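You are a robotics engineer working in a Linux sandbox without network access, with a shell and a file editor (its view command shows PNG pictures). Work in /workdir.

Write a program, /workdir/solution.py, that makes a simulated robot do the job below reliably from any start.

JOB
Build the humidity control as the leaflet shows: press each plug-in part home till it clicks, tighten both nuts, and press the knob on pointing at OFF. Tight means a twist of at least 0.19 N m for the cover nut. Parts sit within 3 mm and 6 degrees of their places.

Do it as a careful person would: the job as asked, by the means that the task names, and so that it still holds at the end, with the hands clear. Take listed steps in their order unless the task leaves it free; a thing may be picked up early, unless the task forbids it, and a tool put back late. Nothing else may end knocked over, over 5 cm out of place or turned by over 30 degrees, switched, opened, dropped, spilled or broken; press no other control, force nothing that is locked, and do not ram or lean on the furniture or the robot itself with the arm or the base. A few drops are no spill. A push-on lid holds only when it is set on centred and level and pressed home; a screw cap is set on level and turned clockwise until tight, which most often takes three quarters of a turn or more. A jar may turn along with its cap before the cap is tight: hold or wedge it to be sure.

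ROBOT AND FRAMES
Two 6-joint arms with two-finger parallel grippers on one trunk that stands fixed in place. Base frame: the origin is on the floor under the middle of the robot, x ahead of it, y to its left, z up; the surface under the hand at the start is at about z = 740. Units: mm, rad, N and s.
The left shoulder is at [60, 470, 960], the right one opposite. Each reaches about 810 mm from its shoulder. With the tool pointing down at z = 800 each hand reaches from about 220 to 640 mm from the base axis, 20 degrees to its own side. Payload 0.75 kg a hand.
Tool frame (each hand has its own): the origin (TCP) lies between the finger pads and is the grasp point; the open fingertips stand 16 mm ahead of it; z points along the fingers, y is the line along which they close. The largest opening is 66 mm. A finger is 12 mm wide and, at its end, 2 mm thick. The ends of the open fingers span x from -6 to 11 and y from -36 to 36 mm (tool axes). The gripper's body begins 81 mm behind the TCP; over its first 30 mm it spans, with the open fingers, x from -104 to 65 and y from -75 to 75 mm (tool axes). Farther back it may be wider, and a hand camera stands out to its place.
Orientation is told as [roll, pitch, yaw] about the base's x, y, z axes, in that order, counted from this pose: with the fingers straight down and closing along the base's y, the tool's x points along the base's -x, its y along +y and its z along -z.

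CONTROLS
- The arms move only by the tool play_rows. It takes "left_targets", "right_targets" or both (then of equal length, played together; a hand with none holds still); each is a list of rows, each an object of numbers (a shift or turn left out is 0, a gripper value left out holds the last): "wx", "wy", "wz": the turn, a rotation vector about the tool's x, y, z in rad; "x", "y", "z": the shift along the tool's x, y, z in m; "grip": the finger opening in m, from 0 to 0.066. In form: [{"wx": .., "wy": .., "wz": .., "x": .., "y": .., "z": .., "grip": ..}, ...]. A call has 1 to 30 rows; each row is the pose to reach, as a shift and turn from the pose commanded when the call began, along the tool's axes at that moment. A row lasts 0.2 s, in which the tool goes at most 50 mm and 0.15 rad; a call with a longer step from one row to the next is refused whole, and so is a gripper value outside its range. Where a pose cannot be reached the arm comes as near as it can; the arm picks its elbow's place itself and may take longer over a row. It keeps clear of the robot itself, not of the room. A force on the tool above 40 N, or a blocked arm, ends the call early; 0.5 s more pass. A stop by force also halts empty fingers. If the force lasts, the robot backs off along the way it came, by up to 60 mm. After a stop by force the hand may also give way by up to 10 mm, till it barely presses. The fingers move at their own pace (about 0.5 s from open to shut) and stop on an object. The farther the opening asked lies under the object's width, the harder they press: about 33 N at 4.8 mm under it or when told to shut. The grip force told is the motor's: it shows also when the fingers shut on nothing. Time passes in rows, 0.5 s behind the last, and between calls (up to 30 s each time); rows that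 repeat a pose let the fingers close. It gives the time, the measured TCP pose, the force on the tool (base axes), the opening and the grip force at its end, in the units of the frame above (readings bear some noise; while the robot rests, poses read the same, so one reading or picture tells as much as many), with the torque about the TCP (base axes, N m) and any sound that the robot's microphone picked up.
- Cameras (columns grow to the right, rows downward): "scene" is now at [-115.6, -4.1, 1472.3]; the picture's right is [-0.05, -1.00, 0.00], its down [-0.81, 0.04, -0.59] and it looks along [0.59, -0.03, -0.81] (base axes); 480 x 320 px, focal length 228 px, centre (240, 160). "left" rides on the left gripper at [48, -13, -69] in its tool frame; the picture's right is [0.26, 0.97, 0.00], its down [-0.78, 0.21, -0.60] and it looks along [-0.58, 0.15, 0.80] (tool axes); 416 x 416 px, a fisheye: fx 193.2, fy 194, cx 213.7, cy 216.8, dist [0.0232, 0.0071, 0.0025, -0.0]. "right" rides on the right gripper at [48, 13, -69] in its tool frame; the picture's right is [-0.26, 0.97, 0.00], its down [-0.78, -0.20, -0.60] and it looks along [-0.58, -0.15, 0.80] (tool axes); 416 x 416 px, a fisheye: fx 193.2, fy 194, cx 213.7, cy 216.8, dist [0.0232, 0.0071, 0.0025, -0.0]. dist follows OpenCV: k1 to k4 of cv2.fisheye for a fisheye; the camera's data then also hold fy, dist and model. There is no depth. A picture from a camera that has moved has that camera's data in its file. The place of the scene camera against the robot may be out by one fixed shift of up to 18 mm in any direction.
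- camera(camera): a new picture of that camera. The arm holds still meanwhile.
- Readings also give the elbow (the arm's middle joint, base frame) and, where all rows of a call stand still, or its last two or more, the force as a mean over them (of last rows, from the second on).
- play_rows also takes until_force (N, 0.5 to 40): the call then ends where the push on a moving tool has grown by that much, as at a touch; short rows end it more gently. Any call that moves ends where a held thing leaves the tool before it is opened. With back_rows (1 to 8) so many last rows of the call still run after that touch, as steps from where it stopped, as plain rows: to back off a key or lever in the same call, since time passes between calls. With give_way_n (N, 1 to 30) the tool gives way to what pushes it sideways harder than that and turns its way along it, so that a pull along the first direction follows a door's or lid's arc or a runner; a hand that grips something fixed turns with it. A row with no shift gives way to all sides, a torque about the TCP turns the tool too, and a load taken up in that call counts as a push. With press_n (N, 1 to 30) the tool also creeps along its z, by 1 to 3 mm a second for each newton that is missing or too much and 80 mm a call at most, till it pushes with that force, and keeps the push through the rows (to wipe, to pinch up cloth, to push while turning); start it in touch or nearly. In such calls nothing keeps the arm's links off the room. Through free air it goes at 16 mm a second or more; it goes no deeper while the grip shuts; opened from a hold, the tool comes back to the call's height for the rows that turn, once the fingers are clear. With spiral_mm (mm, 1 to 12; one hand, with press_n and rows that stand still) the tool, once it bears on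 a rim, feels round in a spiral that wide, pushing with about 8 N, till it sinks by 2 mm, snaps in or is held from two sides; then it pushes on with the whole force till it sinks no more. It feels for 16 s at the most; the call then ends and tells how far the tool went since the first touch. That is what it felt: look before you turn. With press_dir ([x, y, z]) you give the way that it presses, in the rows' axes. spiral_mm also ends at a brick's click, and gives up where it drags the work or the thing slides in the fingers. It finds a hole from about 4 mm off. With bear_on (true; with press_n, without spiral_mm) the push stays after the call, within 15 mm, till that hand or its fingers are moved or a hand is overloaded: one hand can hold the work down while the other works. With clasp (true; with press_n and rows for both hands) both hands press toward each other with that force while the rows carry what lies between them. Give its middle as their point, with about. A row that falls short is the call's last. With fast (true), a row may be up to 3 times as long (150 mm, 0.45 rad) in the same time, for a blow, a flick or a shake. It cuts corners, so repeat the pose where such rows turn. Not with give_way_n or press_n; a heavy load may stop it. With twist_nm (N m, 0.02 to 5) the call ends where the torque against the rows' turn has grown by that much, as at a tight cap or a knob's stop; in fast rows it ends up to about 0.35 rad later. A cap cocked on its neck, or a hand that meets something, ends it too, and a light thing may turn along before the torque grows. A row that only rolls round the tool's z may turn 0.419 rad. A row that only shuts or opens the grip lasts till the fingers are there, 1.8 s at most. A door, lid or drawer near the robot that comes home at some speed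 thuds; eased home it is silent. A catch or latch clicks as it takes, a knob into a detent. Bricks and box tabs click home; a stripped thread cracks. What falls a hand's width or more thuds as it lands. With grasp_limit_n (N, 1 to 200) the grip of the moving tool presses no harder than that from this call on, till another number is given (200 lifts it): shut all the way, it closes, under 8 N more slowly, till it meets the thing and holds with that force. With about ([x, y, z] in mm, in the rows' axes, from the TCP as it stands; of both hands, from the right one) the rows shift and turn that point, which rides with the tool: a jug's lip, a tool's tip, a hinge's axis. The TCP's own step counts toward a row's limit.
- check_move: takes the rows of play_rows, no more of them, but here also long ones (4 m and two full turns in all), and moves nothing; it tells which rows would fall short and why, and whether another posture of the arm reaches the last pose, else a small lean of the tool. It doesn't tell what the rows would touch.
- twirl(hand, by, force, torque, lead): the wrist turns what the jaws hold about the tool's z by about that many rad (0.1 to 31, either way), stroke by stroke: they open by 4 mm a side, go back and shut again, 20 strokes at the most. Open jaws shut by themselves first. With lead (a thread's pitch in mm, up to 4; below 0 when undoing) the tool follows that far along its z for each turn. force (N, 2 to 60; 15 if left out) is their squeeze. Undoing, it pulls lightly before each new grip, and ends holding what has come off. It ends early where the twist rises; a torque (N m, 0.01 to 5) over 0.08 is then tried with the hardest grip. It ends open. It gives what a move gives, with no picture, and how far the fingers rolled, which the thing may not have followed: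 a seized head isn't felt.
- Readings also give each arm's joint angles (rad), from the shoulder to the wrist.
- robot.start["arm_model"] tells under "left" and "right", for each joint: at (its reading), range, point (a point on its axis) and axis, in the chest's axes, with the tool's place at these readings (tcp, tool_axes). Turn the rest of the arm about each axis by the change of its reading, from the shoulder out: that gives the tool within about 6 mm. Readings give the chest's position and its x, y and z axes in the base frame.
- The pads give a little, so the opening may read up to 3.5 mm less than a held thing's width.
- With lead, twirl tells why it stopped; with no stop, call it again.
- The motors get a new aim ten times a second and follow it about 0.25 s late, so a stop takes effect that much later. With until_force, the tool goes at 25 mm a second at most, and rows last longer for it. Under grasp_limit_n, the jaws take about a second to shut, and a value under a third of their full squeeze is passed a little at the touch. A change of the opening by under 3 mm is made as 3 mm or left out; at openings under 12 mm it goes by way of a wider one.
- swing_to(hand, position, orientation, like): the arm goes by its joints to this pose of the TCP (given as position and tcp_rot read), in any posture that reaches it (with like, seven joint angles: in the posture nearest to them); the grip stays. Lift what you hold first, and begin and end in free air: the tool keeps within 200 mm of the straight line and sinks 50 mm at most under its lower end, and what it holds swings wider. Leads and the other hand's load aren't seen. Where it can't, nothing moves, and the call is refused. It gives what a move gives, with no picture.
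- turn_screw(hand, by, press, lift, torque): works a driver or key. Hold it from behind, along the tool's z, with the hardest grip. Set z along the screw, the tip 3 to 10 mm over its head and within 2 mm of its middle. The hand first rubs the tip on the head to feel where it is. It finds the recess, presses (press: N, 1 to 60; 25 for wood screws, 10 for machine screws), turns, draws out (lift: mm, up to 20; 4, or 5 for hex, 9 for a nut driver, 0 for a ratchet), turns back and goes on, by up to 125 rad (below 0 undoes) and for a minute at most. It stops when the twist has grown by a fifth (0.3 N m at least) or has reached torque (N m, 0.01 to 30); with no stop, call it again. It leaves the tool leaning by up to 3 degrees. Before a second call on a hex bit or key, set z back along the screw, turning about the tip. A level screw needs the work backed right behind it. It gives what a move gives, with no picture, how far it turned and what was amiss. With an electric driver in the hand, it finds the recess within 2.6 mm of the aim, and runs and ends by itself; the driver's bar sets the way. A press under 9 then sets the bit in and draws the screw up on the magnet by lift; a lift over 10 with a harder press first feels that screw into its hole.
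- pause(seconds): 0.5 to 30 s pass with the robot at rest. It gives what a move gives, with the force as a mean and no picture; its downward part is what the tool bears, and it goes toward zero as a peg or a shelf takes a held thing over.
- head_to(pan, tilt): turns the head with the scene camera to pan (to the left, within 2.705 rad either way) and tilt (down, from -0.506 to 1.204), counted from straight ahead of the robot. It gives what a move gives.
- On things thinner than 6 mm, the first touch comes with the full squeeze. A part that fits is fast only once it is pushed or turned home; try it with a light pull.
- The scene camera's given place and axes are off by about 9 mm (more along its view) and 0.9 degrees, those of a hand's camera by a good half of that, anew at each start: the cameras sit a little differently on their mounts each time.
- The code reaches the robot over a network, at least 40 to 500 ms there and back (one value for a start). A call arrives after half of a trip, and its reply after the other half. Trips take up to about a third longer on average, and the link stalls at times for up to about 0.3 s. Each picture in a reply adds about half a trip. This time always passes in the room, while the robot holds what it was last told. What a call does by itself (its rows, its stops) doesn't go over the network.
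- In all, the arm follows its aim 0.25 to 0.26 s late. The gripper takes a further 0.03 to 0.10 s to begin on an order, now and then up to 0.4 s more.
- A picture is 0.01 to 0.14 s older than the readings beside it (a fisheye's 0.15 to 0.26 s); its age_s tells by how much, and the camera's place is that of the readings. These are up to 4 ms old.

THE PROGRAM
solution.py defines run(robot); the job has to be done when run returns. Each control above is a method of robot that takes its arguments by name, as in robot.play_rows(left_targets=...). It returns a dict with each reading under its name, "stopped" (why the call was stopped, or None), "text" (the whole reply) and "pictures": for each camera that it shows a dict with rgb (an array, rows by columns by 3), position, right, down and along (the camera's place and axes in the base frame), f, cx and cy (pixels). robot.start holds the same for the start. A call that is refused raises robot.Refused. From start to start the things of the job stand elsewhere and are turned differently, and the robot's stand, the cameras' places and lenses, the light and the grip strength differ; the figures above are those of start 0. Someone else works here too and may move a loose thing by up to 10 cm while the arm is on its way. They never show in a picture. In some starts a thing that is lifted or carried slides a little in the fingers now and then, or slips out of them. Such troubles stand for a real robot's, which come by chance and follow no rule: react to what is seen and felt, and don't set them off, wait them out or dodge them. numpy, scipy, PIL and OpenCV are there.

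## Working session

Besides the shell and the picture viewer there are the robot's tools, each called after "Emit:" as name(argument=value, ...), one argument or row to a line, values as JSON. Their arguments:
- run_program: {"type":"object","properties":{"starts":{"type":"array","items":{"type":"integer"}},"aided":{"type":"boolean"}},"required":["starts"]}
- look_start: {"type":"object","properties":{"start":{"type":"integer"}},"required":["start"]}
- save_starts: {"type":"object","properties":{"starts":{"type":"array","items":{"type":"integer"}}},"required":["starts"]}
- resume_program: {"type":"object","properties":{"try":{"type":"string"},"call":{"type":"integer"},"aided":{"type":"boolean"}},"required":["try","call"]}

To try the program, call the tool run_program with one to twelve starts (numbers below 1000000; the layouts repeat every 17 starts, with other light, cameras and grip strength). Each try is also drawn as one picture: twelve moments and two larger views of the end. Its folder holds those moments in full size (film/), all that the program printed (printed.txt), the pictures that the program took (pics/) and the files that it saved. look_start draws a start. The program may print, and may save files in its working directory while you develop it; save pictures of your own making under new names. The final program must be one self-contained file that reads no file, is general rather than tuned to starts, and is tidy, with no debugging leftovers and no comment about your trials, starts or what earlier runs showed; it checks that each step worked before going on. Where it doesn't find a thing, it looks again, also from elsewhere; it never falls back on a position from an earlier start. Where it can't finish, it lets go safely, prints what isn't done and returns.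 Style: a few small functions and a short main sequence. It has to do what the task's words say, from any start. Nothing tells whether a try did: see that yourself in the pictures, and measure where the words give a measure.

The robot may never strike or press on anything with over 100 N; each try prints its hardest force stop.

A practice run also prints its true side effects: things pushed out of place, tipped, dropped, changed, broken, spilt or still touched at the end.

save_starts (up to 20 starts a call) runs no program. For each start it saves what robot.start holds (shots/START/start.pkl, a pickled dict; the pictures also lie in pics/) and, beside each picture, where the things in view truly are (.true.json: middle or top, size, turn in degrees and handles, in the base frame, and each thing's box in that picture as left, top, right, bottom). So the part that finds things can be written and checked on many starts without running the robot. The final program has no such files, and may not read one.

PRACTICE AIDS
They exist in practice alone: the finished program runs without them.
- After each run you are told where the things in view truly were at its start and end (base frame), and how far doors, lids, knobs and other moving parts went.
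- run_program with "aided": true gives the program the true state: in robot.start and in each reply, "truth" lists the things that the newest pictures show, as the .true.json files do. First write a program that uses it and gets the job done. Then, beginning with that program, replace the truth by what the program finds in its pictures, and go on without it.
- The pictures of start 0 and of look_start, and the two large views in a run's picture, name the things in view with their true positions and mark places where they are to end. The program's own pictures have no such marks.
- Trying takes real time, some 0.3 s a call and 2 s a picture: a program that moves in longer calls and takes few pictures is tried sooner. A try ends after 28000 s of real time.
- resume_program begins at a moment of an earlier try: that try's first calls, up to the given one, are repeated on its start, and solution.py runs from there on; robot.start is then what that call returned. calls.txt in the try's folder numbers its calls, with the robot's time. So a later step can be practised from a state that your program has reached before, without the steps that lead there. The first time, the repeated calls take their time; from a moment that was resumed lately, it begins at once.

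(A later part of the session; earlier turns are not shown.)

```bash
cd /workdir && cat src/g_plan.py src/h_search.py
```

```text
# ---------------------------------------------------------------- planning where a hand can go

MARGINS = (0, 1, 2, 3.5, 6, 10)
BERTH, WIDE_BERTH = np.array([[np.inf, 6, 2.5, 1, 0.4, 0.1, 0], [np.inf, np.inf, np.inf, np.inf, 3, 0.7, 0]])
TAKE_GAP, RELEASE_GAP, LIFT, SAFE_LEVEL, REGRASP_COST = 9, 5, 32, 105, 5


class Relief:
    """The heights of things seen from above, a cell a millimetre, grown by each of the margins."""
    CORNER, CELLS = np.array([-400, -640]), np.array([800, 1280])

    def __init__(self, things):
        self.heights = np.full(self.CELLS, -500, np.float32)
        solids = [apply(at, corners) for shape, at in things for corners, _ in shape.solids]
        for corners in sorted(solids, key=lambda points: points[:, 2].max()):
            outline = cv2.convexHull(np.int32((corners[:, :2] - self.CORNER)[:, ::-1] * 8))
            cv2.fillConvexPoly(self.heights, outline, corners[:, 2].max(), shift=3)
        self.trimmed, self.widened = (change(self.heights, np.ones((3, 3))) for change in (cv2.erode, cv2.dilate))
        brushes = [np.uint8(np.hypot(*np.mgrid[-10:11, -10:11]) <= margin) for margin in MARGINS]
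        self.layers = np.dstack([cv2.dilate(self.heights, b) + 0.4 * m for b, m in zip(brushes, MARGINS)])

    def cells(self, points):
        return tuple(np.moveaxis(np.clip(np.int32(points[..., :2] - self.CORNER + 0.5), 0, self.CELLS - 1), -1, 0))

    def crowding(self, points, berth=BERTH):
        """A cost for each cloud of points that grows as it nears something, and is infinite if it touches."""
        return berth[(points[..., 2:] > self.layers[self.cells(points)]).all(-2).sum(-1)]

    def headroom(self, part, at):
        """How far a part has to go straight up to be clear of all that is under it or in it."""
        points = apply(at, part.skin)
        heights = self.layers[self.cells(points)][:, -2]
        return np.max(heights + 4 - points[:, 2], where=heights < WALL_HEIGHT, initial=0)

    def free_spots(self):
        """The roomiest place on the kit board in each of several bands across it."""
        room = cv2.distanceTransform(np.uint8(self.heights < 0.5) & np.uint8(self.heights > -0.5), cv2.DIST_L2, 5)
        x, y = np.mgrid[-135:91:5, -350:351:5].reshape(2, -1)
        room = room[self.cells(np.c_[x, y])]
        best = [np.argmax(room * (np.abs(y - band) <= 50) * (1 + (x < -40))) for band in range(-300, 301, 100)]
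        return [(x[i], y[i]) for i in best + [np.argmax(room * (y < 0))]]


class Hand:
    """Points all over a gripper."""

    def __init__(self, camera):
        wedges, knuckles = finger_solids(0)
        fingers = [np.vstack([skin(wedges[k:k + 1], 2.5), skin(knuckles[k::2], 5)]) for k in (0, 1)]
        self.points, self.sides = np.vstack(fingers), np.repeat([-1, 1], [len(points) for points in fingers])
        self.palm, self.bulk = skin(palm_solids(camera), 8), skin(palm_solids(camera), 100)
        outside = np.vstack([self.fingers(66), self.palm])
        self.hull = outside[ConvexHull(outside).vertices]

    def fingers(self, openings):
        return self.points + (np.asarray(openings)[..., None] * self.sides / 2)[..., None] * Y

    def crowding(self, relief, tools, openings):
        """The relief's cost for the hand. The palm has to keep further off, as a stud could pass between its points."""
        return np.maximum(relief.crowding(apply(tools, self.fingers(openings))), relief.crowding(apply(tools, self.palm), WIDE_BERTH))

    def lowest(self, tools):
        return (tools[..., 2, :3] @ self.hull.T).min(-1) + tools[..., 2, 3]


def tilt(tools):
    return np.degrees(np.arccos(np.clip(-tools[..., 2, 2], -1, 1)))


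def leaning(bearings, tilts, rolls=(0, 180)):
    """Tool axes for every bearing, tilt and roll (degrees); with no roll, the camera is below the fingers."""
    axes = about(Z, np.radians(bearings))[:, None, None] @ about(Y, np.pi - np.radians(tilts))[:, None]
    return (axes @ about(Z, np.radians(rolls))).reshape(-1, 3, 3)


def near_body(arm, joints):
    """Whether the hand would meet the beam in front of the robot, or the foot of an arm."""
    x, y, z = apply(forward(arm.sign, joints), arm.hand.bulk).T
    return np.any((x < 174) & (z < 838) | (x < 150) & (z < 960) & (np.abs(y) > 380), 0)


def posture_cost(arm, tools, floor=TABLE_TOP, rise=50):
    """A cost for each tool pose, and the way up from it, that grows near the ends of the joints' ranges."""
    cost = np.full(tools.shape[:-2], np.inf)
    likely = (tilt(tools) < 81) & (arm.hand.lowest(tools) > floor)
    tools = tools[likely]
    joints = arm.model.joints(tools)
    margin = np.minimum(slack(joints), 3 * slack(arm.model.joints(shifted(tools, rise * Z))))
    near = (margin > 0) & (tools[:, 0, 3] < 0)
    margin[near] *= ~near_body(arm, joints[near])
    weakness = 20 * np.maximum(joints[:, 1] - HIGHEST[1] + 0.13, 0) + 12 * np.maximum(0.85 - joints[:, 2], 0)
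    cost[likely] = np.where(margin > 0.012, 0.05 / np.maximum(margin, 0.012) + weakness + (tilt(tools) / 55) ** 4, np.inf)
    return cost


def resting_places(part, relief):
    """Poses in which the part could be put down for another grasp, and how unsteady each is."""
    yaws = about(Z, np.radians(np.arange(0, 360, 30 if part.small else 15)))
    spins = about(Z, np.radians(np.arange(0, 360, 60 if part.round else 180)))
    rests = part.rests[:1] if part.round and part.pose[2, 2] > 0.7 else part.rests
    poses, costs = ([pose(STAND_PLACE)], [0]) if part.name == "circuit board" else ([], [])
    for rest, (x, y) in itertools.product(rests, relief.free_spots()):
        extent = np.abs(rest) @ part.size
        places = part.resting((yaws[:, None] @ rest @ spins[:1 if abs(rest[2, 2]) > 0.5 else None]).reshape(-1, 3, 3), x, y, 0)
        room = relief.crowding(apply(shifted(places, 4.2 * Z), part.skin))
        poses += list(places[room < 0.5])
        costs += list(room[room < 0.5] + 2 * max(extent[2] / extent[:2].min() - 1, 0) ** 2)
    return np.reshape(poses, (-1, 4, 4)), np.array(costs)


def starting_poses(part, held):
    """Poses at which to aim a grasp, with the play in the fingers and the cost of each. The fingers square up
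    a part that lies askew, and can take it a little high."""
    skews = (0, -10, 10, -20, 20, -30, 30) if len(part.twins) == 2 and not held else (0,)
    skew, high = np.array(list(itertools.product(skews, (0, 2) if part.small and not held else (0,)))).T
    poses = [twisted(part.pose, np.r_[0, 0, h, 0, 0, np.radians(s)], part.centre) for s, h in zip(skew, high)]
    return np.array(poses), TAKE_GAP + 0.35 * np.abs(skew) - 1.5 * high, 1.5 * (skew / 10) ** 2 + 1.5 * high


def mistrust(part, tools):
    """A cost for each tool pose that is like one that has failed."""
    cost = np.zeros(tools.shape[:-2])
    for miss in part.misses:
        near = np.linalg.norm(tools[..., :3, 3] - miss[:3, 3], axis=-1) < 12
        cost += 3.5 * near * (np.sum(tools[..., :3, :3] * miss[:3, :3], (-2, -1)) > 2.95)
    return cost


def level_crossing(arm, part, hold, start, end, relief):
    """Joint angles that carry a large part from one pose to another without tipping it; None if there are none."""
    twist, share = difference(end, start), np.linspace(0, 1, 21)[:, None]
    arch, inward = np.sqrt(4 * share * (1 - share)), unit((arm.shoulder - start[:3, 3]) * (1, 1, 0))
    straight = np.linspace(*arm.joints_for(np.array([start, end]) @ inverse(hold)), 21)
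    routes = [straight - lift * arch * (0, 1, 0, 0, -0.5, 0) for lift in (0.04, 0.08, 0.12)]
    spins = twist[3:], twist[3:] - 2 * np.pi * unit(twist[3:])
    for spin, bow, rise, lag in itertools.product(spins, (0, 50, 100, 150), (0, 25, 50, 75), (1, 2)):
        places = start[:3, 3] + share ** lag * twist[:3] + arch * (bow * inward + rise * Z)
        routes.append(arm.joints_for(pose(places, turn(share * spin) @ start[:3, :3]) @ inverse(hold)))
    best, least = None, 1000
    for joints in routes:
        loads, steps = arm.drift @ arm.model.tool(joints) @ hold, np.diff(joints, axis=0)
        lean, room = 180 - tilt(loads), np.minimum(slack(joints) + 0.08, 0.3) * ~near_body(arm, joints)
        if np.abs(steps).max() < 0.8 and lean.max() < lean[0] + 15 and room[1:].min() > 0:
            points = apply(loads[1:], part.skin[::3])
            cost = np.sum(0.2 / room[1:] + 10 * relief.crowding(points) + 0.3 * np.minimum(relief.crowding(points - 20 * Z), 6))
            cost += 5 * np.sum(steps ** 2) + np.linalg.norm(np.diff(loads[:, :3, 3], axis=0), axis=1).sum() / 100 + lean.mean() / 2
            best, least = (joints[1:], cost) if cost < least else (best, least)
    return best


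def plan(arms, part, relief, goals):
    """The next move on the cheapest way to a goal: arm, grasp, opening, the pose to carry the part to, and
    whether that is a goal; None if there is no way. If an arm holds the part, the way begins with that hold."""
    holder = next((arm for arm in arms if arm.load is part), None)
    ways = np.concatenate([part.grasps, [inverse(holder.hold)]]) if holder else part.grasps
    widths, way_costs = np.r_[part.widths, holder.opening if holder else []], np.r_[part.costs, [0] * bool(holder)]
    if not part.small and not holder:
        own = Relief([(part.shape, np.eye(4))])
        way_costs = way_costs + [arms[0].hand.crowding(own, way, width + TAKE_GAP) for way, width in zip(ways, widths)]
    starts, start_gaps, start_costs = starting_poses(part, holder)
    places, place_costs = resting_places(part, relief)
    states = np.concatenate([starts, goals, places])
    first_goal, first_place = len(starts), len(starts) + len(goals)
    gaps = np.r_[start_gaps, [RELEASE_GAP] * len(goals), [TAKE_GAP] * len(places)]
    costs = np.empty((len(states), len(arms), len(ways)), np.float32)
    for i, state in enumerate(states):
        tools, floor = state @ ways, TABLE_TOP if i < first_place else 0.5
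        rise = 35 if i < first_goal else part.rise if i < first_place else 45
        costs[i] = [posture_cost(arm, tools, floor, rise) + way_costs + mistrust(part, tools) for arm in arms]
        if i < first_goal:
            costs[i] += start_costs[i] + (tools[:, 2, 1] / 0.5) ** 4
    checked = np.zeros(len(states), bool)
    if holder:
        costs[0], checked[0] = np.inf, True
        costs[0, arms.index(holder), -1] = 0
        costs[1:, 1 - arms.index(holder), -1] = np.inf
    while route := cheapest_route(costs.reshape(len(states), -1), first_goal, first_place, place_costs + REGRASP_COST):
        fresh = next((state for state, _ in route if not checked[state]), None)
        if fresh is None:
            (start, action), (end, _) = route[:2]
            side, way = divmod(action, len(ways))
            rises = max(relief.headroom(part, states[start]), 0 if holder else LIFT), part.rise + 4 if end < first_place else 25
            over = shifted(states[[start, end]], np.outer(rises, Z))
            if part.small or level_crossing(arms[side], part, inverse(ways[way]), *over, relief) is not None:
                grasp = inverse(part.pose) @ states[start] @ ways[way]
                return arms[side], grasp, widths[way] + gaps[start], states[end], end < first_place
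            costs[end, side, way] = np.inf
            continue
        for arm, row in zip(arms, costs[fresh]):
            open_to = np.flatnonzero(np.isfinite(row))
            for some in np.array_split(open_to, 1 + len(open_to) // 40):
                row[some] += arm.hand.crowding(relief, states[fresh] @ ways[some], widths[some] + gaps[fresh])
        checked[fresh] = True


def cheapest_route(costs, first_goal, first_place, place_costs):
    """(state, grasp) pairs from a start to a goal, where costs[state, grasp] is paid at both ends of each move."""
    to_go = np.full((5, len(costs)), np.inf)
    to_go[:, first_goal:first_place] = 0
    holding = [(costs + to_go[0, :, None]).min(0)]
    for stops in range(1, len(to_go)):
        to_go[stops, first_place:] = (costs[first_place:] + holding[-1]).min(1) + place_costs
        holding.append((costs + to_go[stops, :, None]).min(0))
    state = (costs[:first_goal] + holding[-1]).min(1).argmin()
    if not np.isfinite(costs[state] + holding[-1]).any():
        return None
    route = []
    for stops in reversed(range(len(to_go))):
        route.append((state, (costs[state] + holding[stops]).argmin()))
        state = (costs[:, route[-1][1]] + to_go[stops]).argmin()
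        if state < first_place:
            return route + [(state, None)]


# ---------------------------------------------------------------- finding a part in pictures

STRONG_COLOURS = (RED, PURPLE, GREEN, ORANGE, BLUE, YELLOW, BRASS)
POINTER_CONTRAST = 1.2


class Novelty:
    """Where a view shows a colour that the known things do not explain."""

    def __init__(self, view, things):
        self.view, self.maps = view, {}
        rows, columns = view.rgb.shape[:2]
        pixels = np.mgrid[0.5:columns:2, 0.5:rows:2].T.reshape(-1, 2)
        depth, colour, _, owner = view.cast(things, pixels)
        depth = np.where(view.shows(pixels) & (owner < len(things)), np.minimum(depth, 2000), 0)
        places = view.camera[:3, 3] + view.rays(pixels) * depth[:, None]
        known = (depth > 0) & (owner >= 0) & (np.abs(places[:, 0]) < LEAFLET_FROM)
        self.depth = self._enlarged(depth)
        wood = self._enlarged(known & np.all(colour == WOOD, 1)) > 0
        self.gain = np.median(view.smooth[wood], 0) / WOOD
        codes, index = np.unique(np.int32(view.smooth / 3) @ (1, 100, 10000), return_inverse=True)
        self.palette, self.index = 3 * (codes[:, None] // (1, 100, 10000) % 100) + 1.5, index.reshape(rows, columns)
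        self.expected = np.full((rows, columns), 9, np.float32)
        areas = [(tone, known & np.all(colour == tone, 1)) for tone in np.unique(colour[known], axis=0)]
        for tone, area in areas + [(tone, ~known) for tone in (WHITE, GREY, SLATE, TABLE_GREY)]:
            area = cv2.dilate(self._enlarged(area), np.ones((3, 3))) > 0
            self.expected[area] = np.minimum(self.expected[area], self.mismatch(tone, 1)[self.index[area]])
        rival = np.min([self.mismatch(tone) for tone in STRONG_COLOURS + (WHITE, GREY)], 0) + 3.5
        self.expected = np.minimum(self.expected, rival[self.index])

    def mismatch(self, colour, sheen=3):
        """How far each tone of the view is from a colour in any light, shade or sheen, in steps that can just be told."""
        shade = 0.3 * 1.075 ** np.arange(33 if tuple(colour) in (BRASS, STEEL) else 22)[:, None]
        warm = np.array([1.1, 1, 0.86]) ** np.clip((0.85 - shade) * 3, 0, 1.5)
        tones = [colour * shade, colour * shade * warm] + [colour * shade[9:20] + 15 * k for k in range(1, sheen + 1)]
        tones, seen = (np.float32(np.log(a + 40)) for a in (np.minimum(np.vstack(tones) * self.gain, 255), self.palette))
        tones, seen = (a - 0.7 * a.mean(1, keepdims=True) for a in (tones, seen))
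        squares = (np.sum(tones ** 2, 1)[:, None] - 2 * tones @ seen.T).min(0) + np.sum(seen ** 2, 1)
        return np.sqrt(np.maximum(squares, 0)) / 0.025

    def _enlarged(self, values):
        return np.float32(values).reshape(len(self.view.rgb) // 2, -1).repeat(2, 0).repeat(2, 1)

    def claim(self, part):
        """Leave out what a part that has been found covers."""
        outline = cv2.convexHull(np.int32(self.view.project(apply(part.pose, part.shape.corners))))
        cv2.fillConvexPoly(self.depth, outline, 0)

    def evidence(self, colour, pixels, distances):
        """For (1) and against (-1) there being something of that colour at these pixels; 0 where it is hidden."""
        if colour not in self.maps:
            lead = self.expected - self.mismatch(colour)[self.index]
            self.maps[colour] = np.int8(np.clip(lead * 50, -100, 100))
        column, row = np.moveaxis(np.clip(np.int32(pixels + 0.5), 0, np.array(self.depth.shape[::-1]) - 1), -1, 0)
        seen = self.depth[row, column] > distances - 5
        return self.maps[colour][row, column] * seen / 100, seen

    def at(self, colour, points):
        return self.evidence(colour, self.view.project(points), np.linalg.norm(points - self.view.camera[:3, 3], axis=-1))

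    def covered(self, part, poses):
        """The evidence summed over the part's outline (mm2) in each of some neighbouring poses."""
        middle = apply(poses, part.middle).mean(0)
        sight = middle - self.view.camera[:3, 3]
        pixel = self.view.project(middle)
        lens = np.c_[(self.view.project(middle + np.eye(3)) - pixel), unit(sight)]
        origins, axes = np.float32((poses[:, :3, 3] - middle) @ lens), np.float32(poses[:, :3, :3].transpose(0, 2, 1) @ lens)
        total = 0
        for colour, points, areas in part.facets:
            placed = points @ axes + origins[:, None]
            if not part.small:
                placed[..., :2] = self.view.project(apply(poses, points)) - pixel
            evidence, _ = self.evidence(colour, placed[..., :2] + pixel, placed[..., 2] + np.linalg.norm(sight))
            total = total + np.sum(evidence * np.maximum(-axes[:, :, 2] @ areas.T, 0), 1)
        return total


def likely_places(part, novelties, ground, count):
    """Where the most of the part's colour shows from all sides."""
    x, y = np.mgrid[-236:216:4, -500:501:4]
    points = np.stack([x, y, 0 * x], -1).astype(float)
    points[..., 2] = ground.heights[ground.cells(points)] + 0.6 * part.size.min()
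    found = np.array([[n.at(tuple(colour), points) for colour in part.shape.colours[:2]] for n in novelties])
    evidence, seen = np.maximum(found[:, 0], np.minimum(found[:, -1], 0)).sum(0)
    heat = cv2.GaussianBlur(evidence / (seen + 0.7), (0, 0), np.median(part.size) / 20)
    for _ in range(count):
        best = points.reshape(-1, 3)[heat.argmax()]
        if heat.max() > 0.05:
            yield best
        heat[np.linalg.norm(points[..., :2] - best[:2], axis=-1) < part.size.max() * 0.7] = -1


def lying(part, axes, places, ground):
    """Poses with these axes and middles, lowered to the ground, and how far (mm) each would still topple."""
    points, heights = (part.skin[::1 + len(part.skin) // 200], ground.trimmed) if part.small else (part.underside, ground.widened)
    arms = np.float32(points - part.middle) @ np.float32(axes.transpose(0, 2, 1))
    gaps = arms[..., 2] - heights[ground.cells(arms + places[:, None])]
    middles = np.c_[places[:, :2], -gaps.min(1)]
    gaps -= gaps.min(1, keepdims=True)
    sides = np.float32(about(Z, np.arange(8) * np.pi / 4)[:, 0])
    loose = np.max([np.where(arms @ side > -1, gaps, 99).min(1) for side in sides], 0)
    return pose(middles - axes @ part.middle, axes), loose


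def likely_poses(part, novelties, ground, place, flat):
    """The best few distinct poses near a place by their outline, bred from many that lie flat, or that lean."""
    random, size = np.random.default_rng(0), np.median(part.size)
    axes = np.tile((about(Z, np.radians(np.arange(0, 360, 10)))[:, None] @ part.rests).reshape(-1, 3, 3), (10, 1, 1))
    if not flat and part.small:
        axes = Rotation.random(2000, random_state=0).as_matrix()
    elif not flat:
        axes = turn(random.normal(0, 0.3, (3 * len(axes), 3)) * (1, 1, 0)) @ np.tile(axes, (3, 1, 1))
    places = place + random.normal(0, size / 6, (len(axes), 3))
    for scale in (1, 0.8, 0.6, 0.4, 0):
        poses, loose = lying(part, axes, places, ground)
        scores = outline_scores(part, novelties, poses) - 0.03 * loose
        best = distinct(part, poses[np.argsort(-scores)], 12 if scale else 4)
        brood = np.repeat(best, 50, 0)
        changes = random.normal(0, scale, (len(brood), 6)) * (np.arange(len(brood)) % 50 > 0)[:, None]
        axes = turn(0.2 * changes[:, 3:] * (Z if flat else 1)) @ brood[:, :3, :3]
        places = apply(brood, part.middle) + changes[:, :3] * size / 12
    return list(best)


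def outline_scores(part, novelties, poses):
    area = np.sum([np.linalg.norm(areas, axis=1).sum() for _, _, areas in part.facets]) / 4
    return np.mean([novelty.covered(part, poses) for novelty in novelties], 0) / area


def distinct(part, poses, count):
    """The first few of the poses that are turned well apart."""
    chosen = []
    while len(poses) and len(chosen) < count:
        chosen.append(poses[0])
        traces = np.einsum("nij,kij->nk", poses[:, :3, :3], (poses[0] @ part.twins)[:, :3, :3]).max(1)
        poses = poses[(poses[:, :3, 2] @ poses[0, :3, 2] if part.round else (traces - 1) / 2) < np.cos(0.45)]
    return np.array(chosen)


def pointer_light(at, views):
    """The knob's pose turned to the brightest bar on its top, how much that stands out, and the views that face it."""
    top = apply(at, KNOB_HEIGHT * Z)
    facing = [view for view in views if at[:3, 2] @ unit(view.camera[:3, 3] - top) > 0.45 and view.sees(top)]
    if not facing:
        return at, None, facing
    poses = at @ pose(axes=about(Z, np.radians(np.arange(0, 360, 2))))
    bars = apply(poses, [(x, y, KNOB_HEIGHT + 0.6) for x in (-0.5, 0, 0.5) for y in range(5, 13)])
    light = np.mean([np.log(view.colours(view.project(bars)).sum(2) + 1).mean(1) for view in facing], 0)
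    light -= np.maximum(np.roll(light, 14), np.roll(light, -14))
    return poses[light.argmax()], np.exp(light.max()), facing


def pointing(knob, at, views):
    """The knob's pose, turned over if the white pointer shows on its other face, and with its y along the pointer."""
    options = [pointer_light(option, views) for option in (at, knob.flipped(at))]
    at, contrast, facing = max(options, key=lambda option: option[1] or POINTER_CONTRAST)
    if not facing or contrast < POINTER_CONTRAST:
        return at
    across, along = np.mgrid[-3:3.1:0.25, 5:13.1:0.5]
    strip = np.stack([across, along, 0 * along + KNOB_HEIGHT + 0.6], -1)
    lights = np.array([view.colours(view.project(apply(at, strip))).sum(2) for view in facing])
    lights = np.maximum(lights - (lights.max(1, keepdims=True) + lights.min(1, keepdims=True)) / 2, 1e-3)
    slopes = [np.polyfit(along[0], np.average(across, 0, light), 1, w=light.max(0))[0] for light in lights]
    return at @ pose(axes=turn(-Z * np.arctan(np.average(slopes, weights=lights.sum((1, 2))))))


def sharpened(part, at, views, others, ground):
    """An edge fit from a rough pose; what lies about flat on level ground is taken to lie flat."""
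    middle = apply(at, part.middle)
    prior = spread(2, 6) if part.small else spread(6, 3)
    fit = Fit(views, [(part.shape, at)], others, prior, 6 if part.small else 14, middle, 1.5 if part.small else 4)
    if part.name == "knob":
        fit.pose = pointing(part, fit.pose, views)
    lean = np.cross(fit.pose[:3, :3] @ part.face(fit.pose[2, :3]), Z)
    [flat], [loose] = lying(part, turn([lean]) @ fit.pose[:3, :3], apply(fit.pose, part.middle)[None], ground)
    if loose < 0.5 and np.linalg.norm(lean) < 0.25:
        flat_prior = spread((1.5, 1.5, 0.3), (0.3, 0.3, 5))
        flat_fit = Fit(views, [(part.shape, flat)], others, flat_prior, 4, middle, 1.5 if part.small else 4)
        if flat_fit.score > fit.score - 0.05:
            fit, prior = flat_fit, flat_prior
    fit.information = fit.information + prior
    return fit


def detect(part, novelties, others, last=None):
    """Fits of the part to what is new in the views, and near its last pose if given, the likeliest first."""
    ground, fits, least = Relief(others), [], -0.15
    guesses = [(place, flat) for place in likely_places(part, novelties, ground, 3) for flat in (True, False)]
    for place, flat in guesses + ([] if last is None else [(apply(last, part.middle), None)]):
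        if not part.small and any(fit.merit > 1 for fit in fits):
            break
        near = sorted((n for n in novelties if n.at(part.colour, place + 6 * Z)[1]),
                      key=lambda n: np.linalg.norm(n.view.camera[:3, 3] - place))[:5]
        for at in [] if not near else [last] if flat is None else likely_poses(part, near, ground, place, flat):
            if outline_scores(part, near, at[None])[0] > least:
                fit = sharpened(part, at, [n.view for n in near], others, ground)
                outline = outline_scores(part, near, fit.pose[None])[0]
                fit.merit = fit.score + 0.5 * min(outline, 0.8) + 0.05 * bool(flat)
                fits, least = fits + [fit], max(least, outline - 0.3)
    return sorted(fits, key=lambda fit: -fit.merit)
```

```bash
cd /workdir && cat src/i_bench.py
```

```text
# ---------------------------------------------------------------- what is known of the work, and looking at it

def find_kit(picture):
    """The kit board's rough pose in the robot's frame, from the head's picture."""
    view, step, level = View(picture), 5, 752
    x, y = np.mgrid[200:900:step, -750:750:step]
    rgb = view.colours(view.project(np.stack([x, y, np.full(x.shape, level)], -1)))
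    warmth = (rgb[..., 0] - rgb[..., 2]) / (rgb.max(-1) + 10)
    wood = np.clip((warmth - 0.18) * 10, -1, 1) * (rgb.max(-1) > 70)
    u, v = np.mgrid[-230:231:step, -440:441:step]
    found = []
    for yaw in np.radians(np.arange(-12, 13, 2)):
        outside = np.maximum(np.abs(u * np.cos(yaw) + v * np.sin(yaw)) - BOARD_SIZE[0] / 2,
                             np.abs(v * np.cos(yaw) - u * np.sin(yaw)) - BOARD_SIZE[1] / 2)
        rim = np.float32(-np.clip(outside / step, -1, 1) * np.clip(6 - np.abs(outside) / step, 0, 1))
        scores = cv2.filter2D(wood, -1, rim, borderType=cv2.BORDER_CONSTANT)
        found.append((scores.max(), x.flat[scores.argmax()], y.flat[scores.argmax()], yaw))
    _, x, y, yaw = max(found)
    return pose((x, y, level), turn(Z * yaw))


def in_frame(axes, information):
    both = np.kron(np.eye(2), axes)
    return both @ information @ both.T


class Bench:
    """The arms, the parts and what has been seen of them."""

    def __init__(self, robot):
        kit = find_kit(robot.start["pictures"]["scene"])
        self.robot, self.arms = robot, [Arm(robot, name, kit) for name in ("left", "right")]
        self.pcb, self.plug_ins, self.cover, self.nuts, self.knob = all_parts()
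        self.case = Part("case", case_shape(), WHITE, (None, None, None), [(0, 0, 0)], 1, np.eye(4))
        self.case.pose, self.case.fitted, self.pcb.pose = pose(CASE_PLACE), True, pose(STAND_PLACE)
        self.pcb.information = spread(2, 1)
        self.parts = [self.case, self.pcb, *self.plug_ins, self.cover, *self.nuts, self.knob]
        for arm in self.arms:
            self.place_view(arm, robot.start["pictures"][arm.name], fingers=True)
            arm.resume()

    def things(self, *without):
        """(shape, pose) pairs of the kit board, the table and the parts that lie about or are fitted."""
        without += tuple(arm.load for arm in self.arms)
        return [(KIT, np.eye(4)), (TABLE, np.eye(4))] + [
            (part.shape, part.pose) for part in self.parts if part.pose is not None and part not in without]

    def holder(self, part):
        return next((arm for arm in self.arms if arm.load is part), None)

    def relief(self, *without):
        return Relief(self.things(*without) + [(WALLS, np.eye(4))])

    def look(self, arm, fingers=False):
        return self.place_view(arm, self.robot.camera(camera=arm.name)["pictures"][arm.name], fingers)

    def place_view(self, arm, picture, fingers):
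        """Work out from where a hand's picture was taken, and so where that hand truly is."""
        view = View(picture)
        arm.refine(view.camera @ inverse(arm.seat), 0.01)
        wedges, knuckles = finger_solids(arm.opening)
        if fingers:
            view.camera, view.riders = arm.model.mount, [(Shape(knuckles, 50), inverse(arm.model.mount))]
            fit = locate(view, [(Shape(wedges), np.eye(4))], [], spread(4, 0.4), 24, 6)
            if fit.score > 0.45:
                arm.model.learn(np.full(6, np.nan), view.camera, fit.information)
        view.camera, prior = arm.model.expect(arm.joints)
        view.riders = [(Shape(wedges + knuckles, 50), inverse(arm.model.mount))]
        if arm.load:
            view.riders.append((arm.load.shape, inverse(arm.model.mount) @ arm.hold))
            prior = np.linalg.inv(np.linalg.inv(prior) + np.linalg.inv(spread(0.8, 0.2)) * (not arm.load.small))
        marks = [part for part in (self.case, self.pcb, self.cover)
                 if part.pose is not None and part is not arm.load and (part.fitted or part is self.pcb)]
        kit, *others = self.things(*marks)
        mm, rad = np.sqrt(np.diag(np.linalg.inv(prior))).reshape(2, 3).max(1)
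        reach = float(np.clip(500 * (mm / max(view.camera[2, 3], 80) + rad), 5, 32))
        fit = locate(view, [kit] + [(part.shape, part.pose) for part in marks], others, prior, reach, 1 + int(reach) // 3)
        view.placed = fit.score > 0.45 and fit.count > 150
        if view.placed and not (arm.load and not arm.load.small):
            arm.model.learn(arm.joints, view.camera, fit.information)
        arm.drift = view.camera @ inverse(arm.model.tool(arm.joints) @ arm.model.mount)
        return view

    def refit(self, part, views, prior, reach=6):
        """Sharpen a part's pose from views; returns how well its edges were seen there."""
        fit = Fit(views, [(part.shape, part.pose)], self.things(part), prior, reach, part.centre, 1.5 if part.small else 2.5)
        if fit.score > 0.45:
            part.pose = pointing(part, fit.pose, views) if part is self.knob else fit.pose
            part.information = fit.information + prior
        return fit.score

    def confirm(self, part, view):
        """Sharpen a part's pose from a close view, which may also show that it lies the other way round."""
        prior = np.linalg.inv(np.linalg.inv(part.information) + np.linalg.inv(spread((2, 2, 0.2), (0.3, 0.3, 3))))
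        other = None
        if part.small and not part.fitted and part is not self.knob:
            other = Fit([view], [(part.shape, part.flipped(part.pose))], self.things(part), prior, 12, part.centre, 1.5)
        score = self.refit(part, [view], prior, 12)
        if other and other.score > max(score + 0.06, 0.55):
            part.pose = other.pose
        elif score < 0.45:
            part.fitted = False
            raise Setback(f"the {part.name} is not where it was")

    def fit_hold(self, arm, view, hold, mm, degrees):
        prior = in_frame(arm.tool[:3, :3], spread((mm, 0.5, mm), (1, degrees, 1)))
        return Fit([view], [(arm.load.shape, arm.tool @ hold)], self.things(), prior, 4 * degrees, apply(arm.tool, PINCH), 2)

    def check_hold(self, arm):
        """Look how the hand holds its load, which may have slid or swung in the fingers."""
        part, before = arm.load, arm.hold
        if arm.opening < (arm.width - 2.5 if part.small else 3):
            arm.load, part.pose = None, arm.tool @ arm.hold
            raise Setback(f"the {part.name} slipped out")
        view = self.look(arm)
        view.riders.pop()
        firm, fit = self.fit_hold(arm, view, arm.first_hold, 0.6, 1.5), self.fit_hold(arm, view, arm.first_hold, 3, 6)
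        if max(firm.score, fit.score) < (0.4 if part.small else 0.55):
            holds = [twisted(before @ pose(-slide * Z), np.radians([0, 0, 0, 0, swing, 0]), PINCH)
                     for swing in range(-70, 71, 10) for slide in np.arange(0, part.size[2] - 12, 12)]
            swung = max((self.fit_hold(arm, view, hold, 3, 6) for hold in holds), key=lambda option: option.score)
            fit = swung if swung.score > 0.55 else fit
        fit = fit if fit.score > firm.score + 0.1 else firm
        if fit.score > 0.4:
            arm.hold = inverse(arm.tool) @ (pointing(part, fit.pose, [view]) if part is self.knob else fit.pose)
            arm.first_hold, arm.width = arm.first_hold if fit is firm else arm.hold, arm.opening
        part.pose = arm.tool @ arm.hold
        mm, degrees = distance(arm.hold, before)
        if mm > 6 or degrees > 8 or (fit.score < 0.4 and not part.small):
            raise Setback(f"the {part.name} slid in the fingers")

    # -------- going places

    def outline(self, arm, tools):
        """The outermost points of the hand and its load."""
        return apply(tools, np.vstack([arm.hand.hull] + ([apply(arm.hold, arm.load.shape.corners)] if arm.load else [])))

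    def ascent(self, arm, tool, level):
        """Joint angles from a pose straight up till all of the hand is over that level, or as far as it reaches."""
        rise = max(level - self.outline(arm, tool)[:, 2].min(), 0)
        joints = arm.joints_for(shifted(tool, np.linspace(0, rise, 2 + int(rise / 25))[:, None] * Z))
        return list(joints[np.cumprod(np.r_[True, slack(joints[1:]) > -0.1]) > 0].clip(LOWEST - 0.1, HIGHEST))

    def crossing(self, arm, start, end):
        """Joint angles between two postures, with the arm raised and drawn in as far as it takes to clear the work."""
        joints = np.array([start] + arm.between(start, end, 30))
        for _ in range(60):
            outline = self.outline(arm, arm.model.tool(joints))
            joints[:, 1] -= 0.02 * (outline[..., 2].min(1) < SAFE_LEVEL - 10)
            joints[:, 2] += 0.02 * ((outline[..., 0] - 0.2 * outline[..., 2]).max(1) > LEAFLET_FROM - 25)
        return list(joints)

    def travel(self, arm, tool, grip=None):
        """Go up, across and down to a pose; the fingers take the new opening on the way."""
        for other in self.arms:
            if other is not arm:
                self.park(other)
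        if arm.load and not arm.load.small:
            relief = self.relief()
            start = shifted(arm.tool, relief.headroom(arm.load, arm.tool @ arm.hold) * Z)
            arm.settle(start, 2, 2, 3)
            route = level_crossing(arm, arm.load, arm.hold, start @ arm.hold, tool @ arm.hold, relief)
            if route is None:
                raise Setback(f"no way was found to carry the {arm.load.name}")
            for stretch in np.array_split(route, 5):
                arm.sweep(stretch, 18)
                self.check_hold(arm)
        else:
            up, down = self.ascent(arm, arm.tool, SAFE_LEVEL), self.ascent(arm, tool, SAFE_LEVEL)[::-1]
            if distance(arm.model.tool(up[-1]), arm.tool)[0] > 3:
                arm.sweep(up[1:], 25)
            arm.sweep(self.crossing(arm, up[-1], down[0]) + down[1:-1], 36, grip)
        arm.drift = np.eye(4)
        arm.step(tool, 15)

    def is_parked(self, arm):
        return np.abs(arm.joints - PARKED).max() < 0.1

    def park(self, arm):
        if not self.is_parked(arm):
            up = self.ascent(arm, arm.tool, SAFE_LEVEL + 30)
            arm.sweep(up[1:] + self.crossing(arm, up[-1], PARKED))

    def viewpoint(self, arm, target, along, apart):
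        """A cost and a tool pose from which the camera sees the target from about this direction and distance."""
        axes = leaning(np.arange(0, 360, 15), (0, 10, 20, 30, 40, 50))
        tools = pose(target - axes @ (arm.seat[:3, 3] + Z * apart), axes)
        costs = posture_cost(arm, tools, SAFE_LEVEL - 15) + 20 * (1 - axes[:, :, 2] @ unit(np.array(along)))
        costs += 0.2 * np.abs(arm.model.joints(tools) - arm.joints).max(1)
        costs[apply(tools, arm.hand.hull)[..., 0].max(1) > LEAFLET_FROM - 15] = np.inf
        return costs.min(), tools[costs.argmin()]

    def survey(self):
        """Views of the whole kit board, from which the arms also learn how they differ from their readings."""
        views = []
        for arm in self.arms:
            side = -arm.sign
            for k, (x, y, forward_lean, inward_lean) in enumerate(SURVEY):
                _, tool = self.viewpoint(arm, np.array([x, side * y, 0]), (forward_lean, -side * inward_lean, -1), 240)
                self.travel(arm, tool, (66, 40, 66, 20)[k % 4])
                views.append(self.look(arm, fingers=k < 4))
        return [view for view in views if view.placed]

    # -------- finding parts

    def recognise(self, parts, views, last=None):
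        """Give each of the parts the pose in which the views show it, if they do."""
        novelties = [Novelty(view, self.things(*parts)) for view in views]
        for part in parts:
            fits, part.pose = detect(part, novelties, self.things(part), last) if views else [], None
            if fits and fits[0].score > 0.5 and fits[0].merit > 0.65:
                part.pose, part.information = fits[0].pose, fits[0].information
            for novelty in novelties:
                novelty.maps.clear()
                if part.pose is not None:
                    novelty.claim(part)

    def find_all(self):
        """Survey the kit board and find every part that is not fitted."""
        views = self.survey()
        loose = [part for part in (self.knob, *self.plug_ins, *self.nuts) if not part.fitted]
        for part in loose:
            part.pose = None
        if self.pcb.pose is not None and not self.pcb.fitted:
            self.refit(self.pcb, views, spread((2, 2, 0.1), (0.05, 0.05, 1)))
        for part in (self.pcb, self.cover):
            if part.pose is None:
                self.recognise([part], views)
        self.recognise(loose, views)

    def views_of(self, place, count):
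        """Pictures of a place from different sides."""
        views = []
        for side in (0.45 * X, -0.25 * X + 0.45 * Y, -0.25 * X - 0.45 * Y)[:count]:
            options = [(*self.viewpoint(arm, place, side - Z, 215), arm) for arm in self.arms]
            _, tool, arm = min(options, key=lambda option: option[0] + 3 * self.is_parked(option[2]))
            self.travel(arm, tool, 66)
            views.append(self.look(arm))
        return [view for view in views if view.placed]

    def find(self, part, last):
        """Look for a part round its last pose, and then everywhere."""
        if last is not None:
            self.recognise([part], self.views_of(apply(last, part.middle).clip((-220, -450, 0), (150, 450, 60)), 3), last)
        if part.pose is None:
            self.find_all()
        if part.pose is None:
            raise Setback(f"the {part.name} is nowhere to be seen")


PARKED = np.array([0, -0.57, 2.26, 0, 1.45, 0])
SURVEY = [(-100, 60, 0.3, 0.3), (-110, 200, -0.3, 0), (-110, 350, 0, 0.4), (-100, 330, 0.6, -0.2), (80, 360, 0.3, 0.3),
          (80, 150, 0.3, 0.2), (-60, 160, 0.2, -0.4)]
```

```bash
cd /workdir && cat src/j_moves.py src/k_job.py
```

```text
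# ---------------------------------------------------------------- taking a part and putting it down

def lifted(tool, height):
    """The tool's pose moved up in the plane between its fingers."""
    return shifted(tool, height * unit(Z - tool[:3, 1] * tool[2, 1]))


def take(bench, arm, part, grasp, opening):
    """Pick a part up, unless a close look shows that it lies otherwise than the grasp was meant for."""
    planned = part.pose
    bench.travel(arm, lifted(planned @ grasp, 32), opening)
    bench.confirm(part, bench.look(arm))
    if distance(part.pose, planned)[1] > 25:
        return
    tool = part.pose @ grasp
    for height in (18, 9, 3):
        arm.step(lifted(tool, height))
    arm.settle(tool, 1.2, 5, 1.3)
    hold = part.squeezed(inverse(arm.tool) @ part.pose)
    arm.grip(0)
    if not opening - 26 < arm.opening < opening - 3 or arm.opening < 3:
        raise Setback(f"the fingers missed the {part.name}")
    arm.load, arm.width, arm.hold, arm.first_hold = part, arm.opening, hold, hold
    arm.heard, part.taken_from = "", part.pose
    for height in (12, LIFT - 12):
        arm.step(shifted(arm.tool, height * Z))
    bench.check_hold(arm)


def holding(arm, goal, height):
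    """The tool's pose that has the load so high over a goal."""
    return shifted(goal, height * Z) @ inverse(arm.hold)


def height_over(arm, goal):
    return (arm.tool @ arm.hold)[2, 3] - goal[2, 3]


def bring(bench, arm, goal, heights):
    """Carry the load over the goal and down to the last of the heights, looking on the way."""
    bench.travel(arm, holding(arm, goal, heights[0]))
    for height in heights[1:]:
        bench.check_hold(arm)
        arm.settle(holding(arm, goal, height), 1.2, 3, 2.5)
    arm.settle(holding(arm, goal, heights[-1]), 0.9, 3, 3)


def withdraw(arm, gap):
    arm.grip(arm.opening + gap + 1)
    arm.load, tool = None, arm.tool
    for height in (8, 20, 36):
        arm.step(lifted(tool, height), 6)


def put_down(bench, arm, place):
    part = arm.load
    bring(bench, arm, place, (25, 10, 4))
    arm.step(holding(arm, place, -2))
    part.pose = shifted(place, (apply(arm.tool @ arm.hold, part.middle) - apply(place, part.middle)) * (1, 1, 0))
    part.information = spread((3, 3, 0.2), (0.3, 0.3, 5))
    withdraw(arm, TAKE_GAP)
    bench.confirm(part, bench.look(arm))


def let_go(bench, arm):
    """Put the load down on a free spot, tilted as it is."""
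    part, relief = arm.load, bench.relief()
    axes = about(Z, np.radians(np.arange(0, 360, 15))) @ (arm.tool @ arm.hold)[:3, :3]
    places = np.concatenate([part.resting(axes, x, y, 0) for x, y in relief.free_spots()])
    places = shifted(places, np.maximum(4 - arm.hand.lowest(places @ inverse(arm.hold)), 0)[:, None] * Z)
    tools = places @ inverse(arm.hold)
    crowding = arm.hand.crowding(relief, tools, arm.opening + TAKE_GAP)
    crowding += relief.crowding(apply(shifted(places, 4.2 * Z), part.skin))
    put_down(bench, arm, places[np.argmin(posture_cost(arm, tools) + np.minimum(crowding, 100))])


def best_touch(bench, part, tracks, rolls):
    """A cost, an arm and the poses in which its shut fingertips follow the best of some tracks of points."""
    before, after, axes = bench.relief(), bench.relief(part), leaning(np.arange(0, 360, 5), np.arange(0, 61, 3), rolls)
    corners = np.array(list(itertools.product((-1.3, 8.7), (-1.3, 1.3), [FINGERTIP])))
    tips = corners[(axes[:, 2] @ corners.T).argmin(1)]
    tools, options = pose(-(axes @ tips[..., None])[..., 0], axes), [(np.inf, None, None)]
    for arm, track in itertools.product(bench.arms, tracks):
        paths = shifted(tools[:, None], track)
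        costs = posture_cost(arm, paths, rise=30).max(1) + mistrust(part, paths[:, 0])
        costs += (track[-1] - track[0]) @ unit(part.centre - arm.shoulder) / 15
        for i in np.argsort(costs)[:min(np.isfinite(costs).sum(), 1200 // len(tracks))]:
            if np.isfinite(crowding := arm.hand.crowding(before, paths[i, 0], 0)):
                options.append((costs[i] + max(crowding, *arm.hand.crowding(after, paths[i], 0)), arm, paths[i]))
    return min(options, key=lambda option: option[0])


def touch(bench, part, tracks, rolls):
    """Set the shut fingertips at the beginning of the best track; returns the arm and its poses along that."""
    _, arm, path = best_touch(bench, part, tracks, rolls)
    if arm is None:
        raise Setback(f"the {part.name} is out of reach")
    bench.travel(arm, shifted(path[0], 25 * Z), 0)
    bench.look(arm)
    arm.step(shifted(path[0], 10 * Z))
    arm.settle(path[0], 1, 4)
    arm.hold = pose(PINCH)
    return arm, path


def shoving_tracks(part, relief):
    """Tracks that begin low beside a part and push it along where it has room."""
    points = apply(part.pose, part.skin) - part.centre
    for way, length in itertools.product(about(Z, np.radians(np.arange(0, 360, 15)))[:, 0], (40, 70)):
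        middles = part.centre + way * np.arange(0, length + 1, 10)[:, None]
        if -190 < middles[-1, 0] < 150 and relief.crowding(points + middles[:, None] + 3 * Z).max() < 2:
            yield middles + way * (np.min(points @ way) - 6) + Z * (points[:, 2].min() + 6)


def shove(bench, part):
    """Push a part that cannot be grasped toward an arm."""
    arm, path = touch(bench, part, list(shoving_tracks(part, bench.relief(part))), (-25, 0, 25, 155, 180, 205))
    for tool in path[1:]:
        arm.step(tool)
    arm.step(shifted(path[-2], 20 * Z))
    before, part.pose = part.pose, None
    bench.find(part, shifted(before, path[-2, :3, 3] - path[0, :3, 3]))
    if distance(part.pose, before)[0] < 5:
        part.misses.append(path[0])
        raise Setback(f"the {part.name} did not move")


# ---------------------------------------------------------------- fitting a part

NUDGES = [np.zeros(3), np.zeros(3), *1.3 * about(Z, np.arange(5) * 0.8 * np.pi)[:, 0]]


def lower(bench, arm, goal):
    """Thread the circuit board or the cover over the studs and down onto its seat."""
    part, top = arm.load, arm.load.rise
    bring(bench, arm, goal, (top + 4, top - 2))
    for height in np.linspace(top - 9, 1, 9):
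        if height > 25:
            bench.check_hold(arm)
        arm.settle(holding(arm, goal, height), 1.1, 3, 3)
        if height_over(arm, goal) > height + 5:
            arm.seek(3)
    arm.push(3)
    if height_over(arm, goal) > 3:
        arm.seek(3)
    arm.push(0)
    if height_over(arm, goal) > 3:
        raise Setback(f"the {part.name} did not go down")
    part.pose, part.fitted, part.information = goal, True, spread(1, 0.5)
    withdraw(arm, RELEASE_GAP + 3)


def is_astray(arm, goal):
    miss = difference(arm.tool @ arm.hold, goal)
    return np.hypot(*miss[:2]) > 3.5 or np.linalg.norm(miss[3:]) > 0.12


def landings(bench, arm, goal, depth):
    """Set the load lightly on a socket or a pin of that depth; each time it is asked again, a little to another side."""
    bring(bench, arm, goal, depth + np.array([26, 12]))
    strays = 0
    for nudge in NUDGES:
        arm.settle(holding(arm, shifted(goal, nudge), depth + 5.5), 1, 3, 2)
        bench.check_hold(arm)
        arm.settle(holding(arm, shifted(goal, nudge), depth + 2.5), 0.6, 4, 2.5)
        if not is_astray(arm, goal):
            arm.push(3, holding(arm, shifted(goal, nudge), depth))
            arm.push(3)
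        if is_astray(arm, goal):
            strays += 1
        else:
            yield
        arm.push(0)
        arm.step(shifted(arm.tool, (depth + 4 - height_over(arm, goal)) * Z))
        if strays > 2:
            break
    raise Setback(f"the {arm.load.name} did not go in")


def press(arm, rim=np.inf):
    """Push harder and harder till there is a click, or the tool slides away or stands firm above the level of a rim.
    Returns the highest force."""
    start, extra, highest = arm.tool, -3, 0
    try:
        for force in (12, 20, 28, 35):
            went = difference(arm.tool, start)
            if "snap" in arm.heard or np.hypot(*went[:2]) > 3.5 or force > 20 and went[2] > -0.5 and arm.tool[2, 3] > rim:
                break
            arm.push(force + extra)
            extra, highest = np.clip(extra + force - arm.force[2], -9, 6), max(highest, arm.force[2])
    except Setback:
        arm.resume()
    arm.push(0)
    return highest


def press_home(bench, arm, goal):
    """Press the load in till it clicks. An arm at full stretch is too weak for that, and leaves it to the fingertips."""
    part = arm.load
    depth = SHAFT_DEPTH if part.round else FOOT - 0.4
    for attempt, _ in enumerate(landings(bench, arm, goal, depth)):
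        stretched = arm.joints[1] > HIGHEST[1] - 0.1
        force = press(arm, np.inf if stretched or attempt > 2 else holding(arm, goal, depth - 2.1)[2, 3])
        if "snap" in arm.heard or stretched and force < 29 and height_over(arm, goal) < depth - 1.2 and not is_astray(arm, goal):
            break
    part.pose, part.fitted = goal, "snap" in arm.heard
    withdraw(arm, RELEASE_GAP)
    if not part.fitted:
        arm, path = touch(bench, part, [apply(goal, [Z * (part.size[2] + 1)])], (0, 180))
        arm.heard = ""
        press(arm)
        part.fitted = "snap" in arm.heard
        arm.step(shifted(path[0], 25 * Z))
    if not part.fitted:
        raise Setback(f"the {part.name} did not click")


def set_on(bench, arm, goal):
    """Slide a nut down its stud to where the thread begins."""
    nut, start = arm.load, shifted(goal, THREAD * Z)
    for _ in landings(bench, arm, start, STUD_TOP - start[2, 3]):
        arm.push(4)
        if height_over(arm, start) < 3 and not is_astray(arm, start):
            break
    arm.push(0)
    nut.pose, nut.fitted, nut.information = goal, True, spread((0.3, 0.3, 3), 0.3)
    withdraw(arm, RELEASE_GAP + 3)


def best_stroke(bench, nut):
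    """The arm, and its tool poses round the nut, that make the easiest long clockwise stroke."""
    ways, relief, options = grasps([(Y, None, Z * 8.5, 0)], np.arange(-45, 46, 5))[0], bench.relief(nut), []
    tools = nut.pose @ pose(axes=about(-Z, np.radians(np.arange(0, 660, 6)))) @ ways[:, None]
    for arm, arc in itertools.product(bench.arms, tools):
        jumps = np.abs(np.diff(arm.model.joints(arc), axis=0)).max(1) > 0.3
        costs = posture_cost(arm, arc, rise=25) + np.r_[np.where(jumps, np.inf, 0), 0]
        costs[costs < 5] += arm.hand.crowding(relief, arc[costs < 5], STROKE_OPENING)
        options += [((costs[first:first + count].mean() + 1 + 0.2 * bench.is_parked(arm)) / count, arm, arc[first:first + count])
                    for first in range(60) for count in (10, 16, 22, 28, 37, 46)]
    return min(options, key=lambda option: option[0])[1:]


def stroke(arm, path, **options):
    """Grip the nut, turn it along a path of joint angles and let go; returns whether it met the full twist."""
    arm.grip(0)
    if not 19 < arm.opening < 27:
        raise Setback("the fingers missed the nut")
    start = arm.aim.copy()
    start[1] = arm.joints[1] + arm.leads(arm.joints)[1, 1] + 0.004  # the shoulder bears down, so the nut is not lifted
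    with contextlib.suppress(Setback):
        arm.play(np.minimum(start + path[1:] - path[0], HIGHEST - 0.002), twist_nm=TIGHT, **options)
    stopped, twist = arm.reply["stopped"], arm.reply[arm.name + "_wrist_torque"][2]
    arm.grip(STROKE_OPENING)
    if stopped:
        arm.resume()
    return "torque" in (stopped or "") or twist > TIGHT + WRIST_FRICTION


def tighten(bench, nut):
    """Turn a nut clockwise, stroke by stroke, till a fresh grip meets the full twist at once."""
    arm, arc = best_stroke(bench, nut)
    bench.travel(arm, lifted(arc[0], 25), STROKE_OPENING)
    bench.confirm(nut, bench.look(arm))
    arm.step(lifted(arc[0], 8))
    arm.step(arc[0])
    path, lead, firm = arm.joints_for(arc), arm.leads(arm.joints).mean(0), False
    for _ in range(14 * 60 // len(arc)):
        if not arm.settle(arc[0], 1.4, 3):
            continue
        was_firm = firm
        firm = stroke(arm, path[:10]) if was_firm else stroke(arm, path[::3], fast=True)
        if firm and was_firm:
            return withdraw(arm, 2)
        reached = np.linalg.norm(path - arm.joints, axis=1).argmin()
        arm.play(path[:max(reached, 1):3][::-1] + lead, fast=True)
        lead = lead + 0.7 * (path[0] - arm.joints)
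    raise Setback(f"the {nut.name} did not get tight")


# ---------------------------------------------------------------- the job

def recover(bench):
    """Get the hands clear after a setback, with the load if there still is one and it has not clicked in."""
    for arm in bench.arms:
        if arm.load:
            arm.load.pose, arm.load.fitted = arm.tool @ arm.hold, "snap" in arm.heard
            if arm.load.fitted or arm.opening < (arm.width - 2.5 if arm.load.small else 3):
                arm.load = None
        if not bench.is_parked(arm):
            with contextlib.suppress(Setback):
                arm.resume()
                if arm.load is None:
                    arm.grip(arm.opening + 6)
                for _ in range(2):
                    if bench.outline(arm, arm.tool)[:, 2].min() < SAFE_LEVEL:
                        arm.step(shifted(arm.tool, 15 * Z))
            with contextlib.suppress(Setback):
                if arm.load:
                    bench.check_hold(arm)


def persist(bench, part, move):
    """Repeat a move till it returns True; a part that got away is looked for anew. Returns whether that worked."""
    setbacks, last = 0, None
    for _ in range(40):
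        try:
            if part.pose is None:
                bench.find(part, last)
            if move(bench, part):
                return True
        except Setback as setback:
            print(f"{part.name}: {setback}")
            recover(bench)
            setbacks, last = setbacks + 1, last if part.pose is None else part.pose
            if not part.fitted and bench.holder(part) is None:
                part.pose = None
            if setbacks > 9:
                break
    return False


def move_toward(bench, part, goals, arrive):
    """Make the next move that brings a part to one of the goals."""
    step = plan(bench.arms, part, bench.relief(part), goals)
    if step is None:
        return let_go(bench, bench.holder(part)) if bench.holder(part) else shove(bench, part)
    arm, grasp, opening, place, final = step
    tool = (place if arm.load else part.pose) @ grasp
    try:
        if arm.load:
            (arrive if final else put_down)(bench, arm, place)
        else:
            take(bench, arm, part, grasp, opening)
    except Setback:
        part.misses.append(tool)
        raise


def make_reachable(bench, part):
    """Move a small part aside if it could not be taken once the parts before it are fitted."""
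    earlier = bench.parts[1:bench.parts.index(part)]
    later_on = Relief(bench.things(part, *earlier) + [(other.shape, other.seat) for other in earlier] + [(WALLS, np.eye(4))])
    if bench.holder(part) is None and plan(bench.arms, part, later_on, part.seat @ part.twins):
        return True
    move_toward(bench, part, resting_places(part, bench.relief(part))[0], put_down)


def fit_plug_in(bench, part):
    if not part.fitted:
        move_toward(bench, part, part.seat @ part.twins, press_home)
    return part.fitted


def fit_knob(bench, knob):
    """The knob goes on from an upright pose alone, in which its pointer has been seen well."""
    if knob.fitted or (knob.taken_from if bench.holder(knob) else knob.pose)[2, 2] > 0.9:
        return fit_plug_in(bench, knob)
    places = resting_places(knob, bench.relief(knob))[0]
    move_toward(bench, knob, places[places[:, 2, 2] > 0.9], put_down)


def fit_large(bench, part):
    if bench.holder(part) or not part.is_seated():
        return move_toward(bench, part, part.seat @ part.twins, lower)
    if not verify(bench, part):
        raise Setback(f"the {part.name} does not sit at its place")
    return True


def fit_nut(bench, nut):
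    on_stud = np.hypot(*(nut.centre - nut.seat[:3, 3])[:2]) < 7 and nut.centre[2] < STUD_TOP + 3.5
    if bench.holder(nut) or not on_stud:
        return move_toward(bench, nut, nut.seat @ nut.twins, set_on)
    nut.pose, nut.fitted = nut.seat, True
    tighten(bench, nut)
    return True


def verify(bench, part):
    """Look from two sides whether a part sits at its seat."""
    part.fitted = False
    views = bench.views_of(part.centre, 2)
    if bench.refit(part, views, spread(2, (0.3, 0.3, 5) if part.small else 2)) > 0.45 and part.is_seated():
        part.pose, part.fitted = part.seat, True
    return part.fitted


def finish(bench):
    """Put down what is still held, and draw both arms back."""
    for arm in bench.arms:
        for _ in range(3):
            try:
                if arm.load:
                    let_go(bench, arm)
                bench.park(arm)
                break
            except Setback:
                recover(bench)


def run(robot):
    bench = Bench(robot)
    steps = [(bench.pcb, fit_large), *[(part, fit_plug_in) for part in bench.plug_ins], (bench.cover, fit_large),
             *[(nut, fit_nut) for nut in bench.nuts], (bench.knob, fit_knob)]
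    for part, _ in steps:
        if part.small:
            persist(bench, part, make_reachable)
    while steps and persist(bench, *steps[0]):
        print(f"{steps.pop(0)[0].name}: done")
    with contextlib.suppress(Setback):
        if not steps and not verify(bench, bench.knob):
            print("The knob is on, but it may not point at OFF.")
    finish(bench)
    print("Not done: " + ", ".join(part.name for part, _ in steps) if steps else "The humidity control is built.")
```

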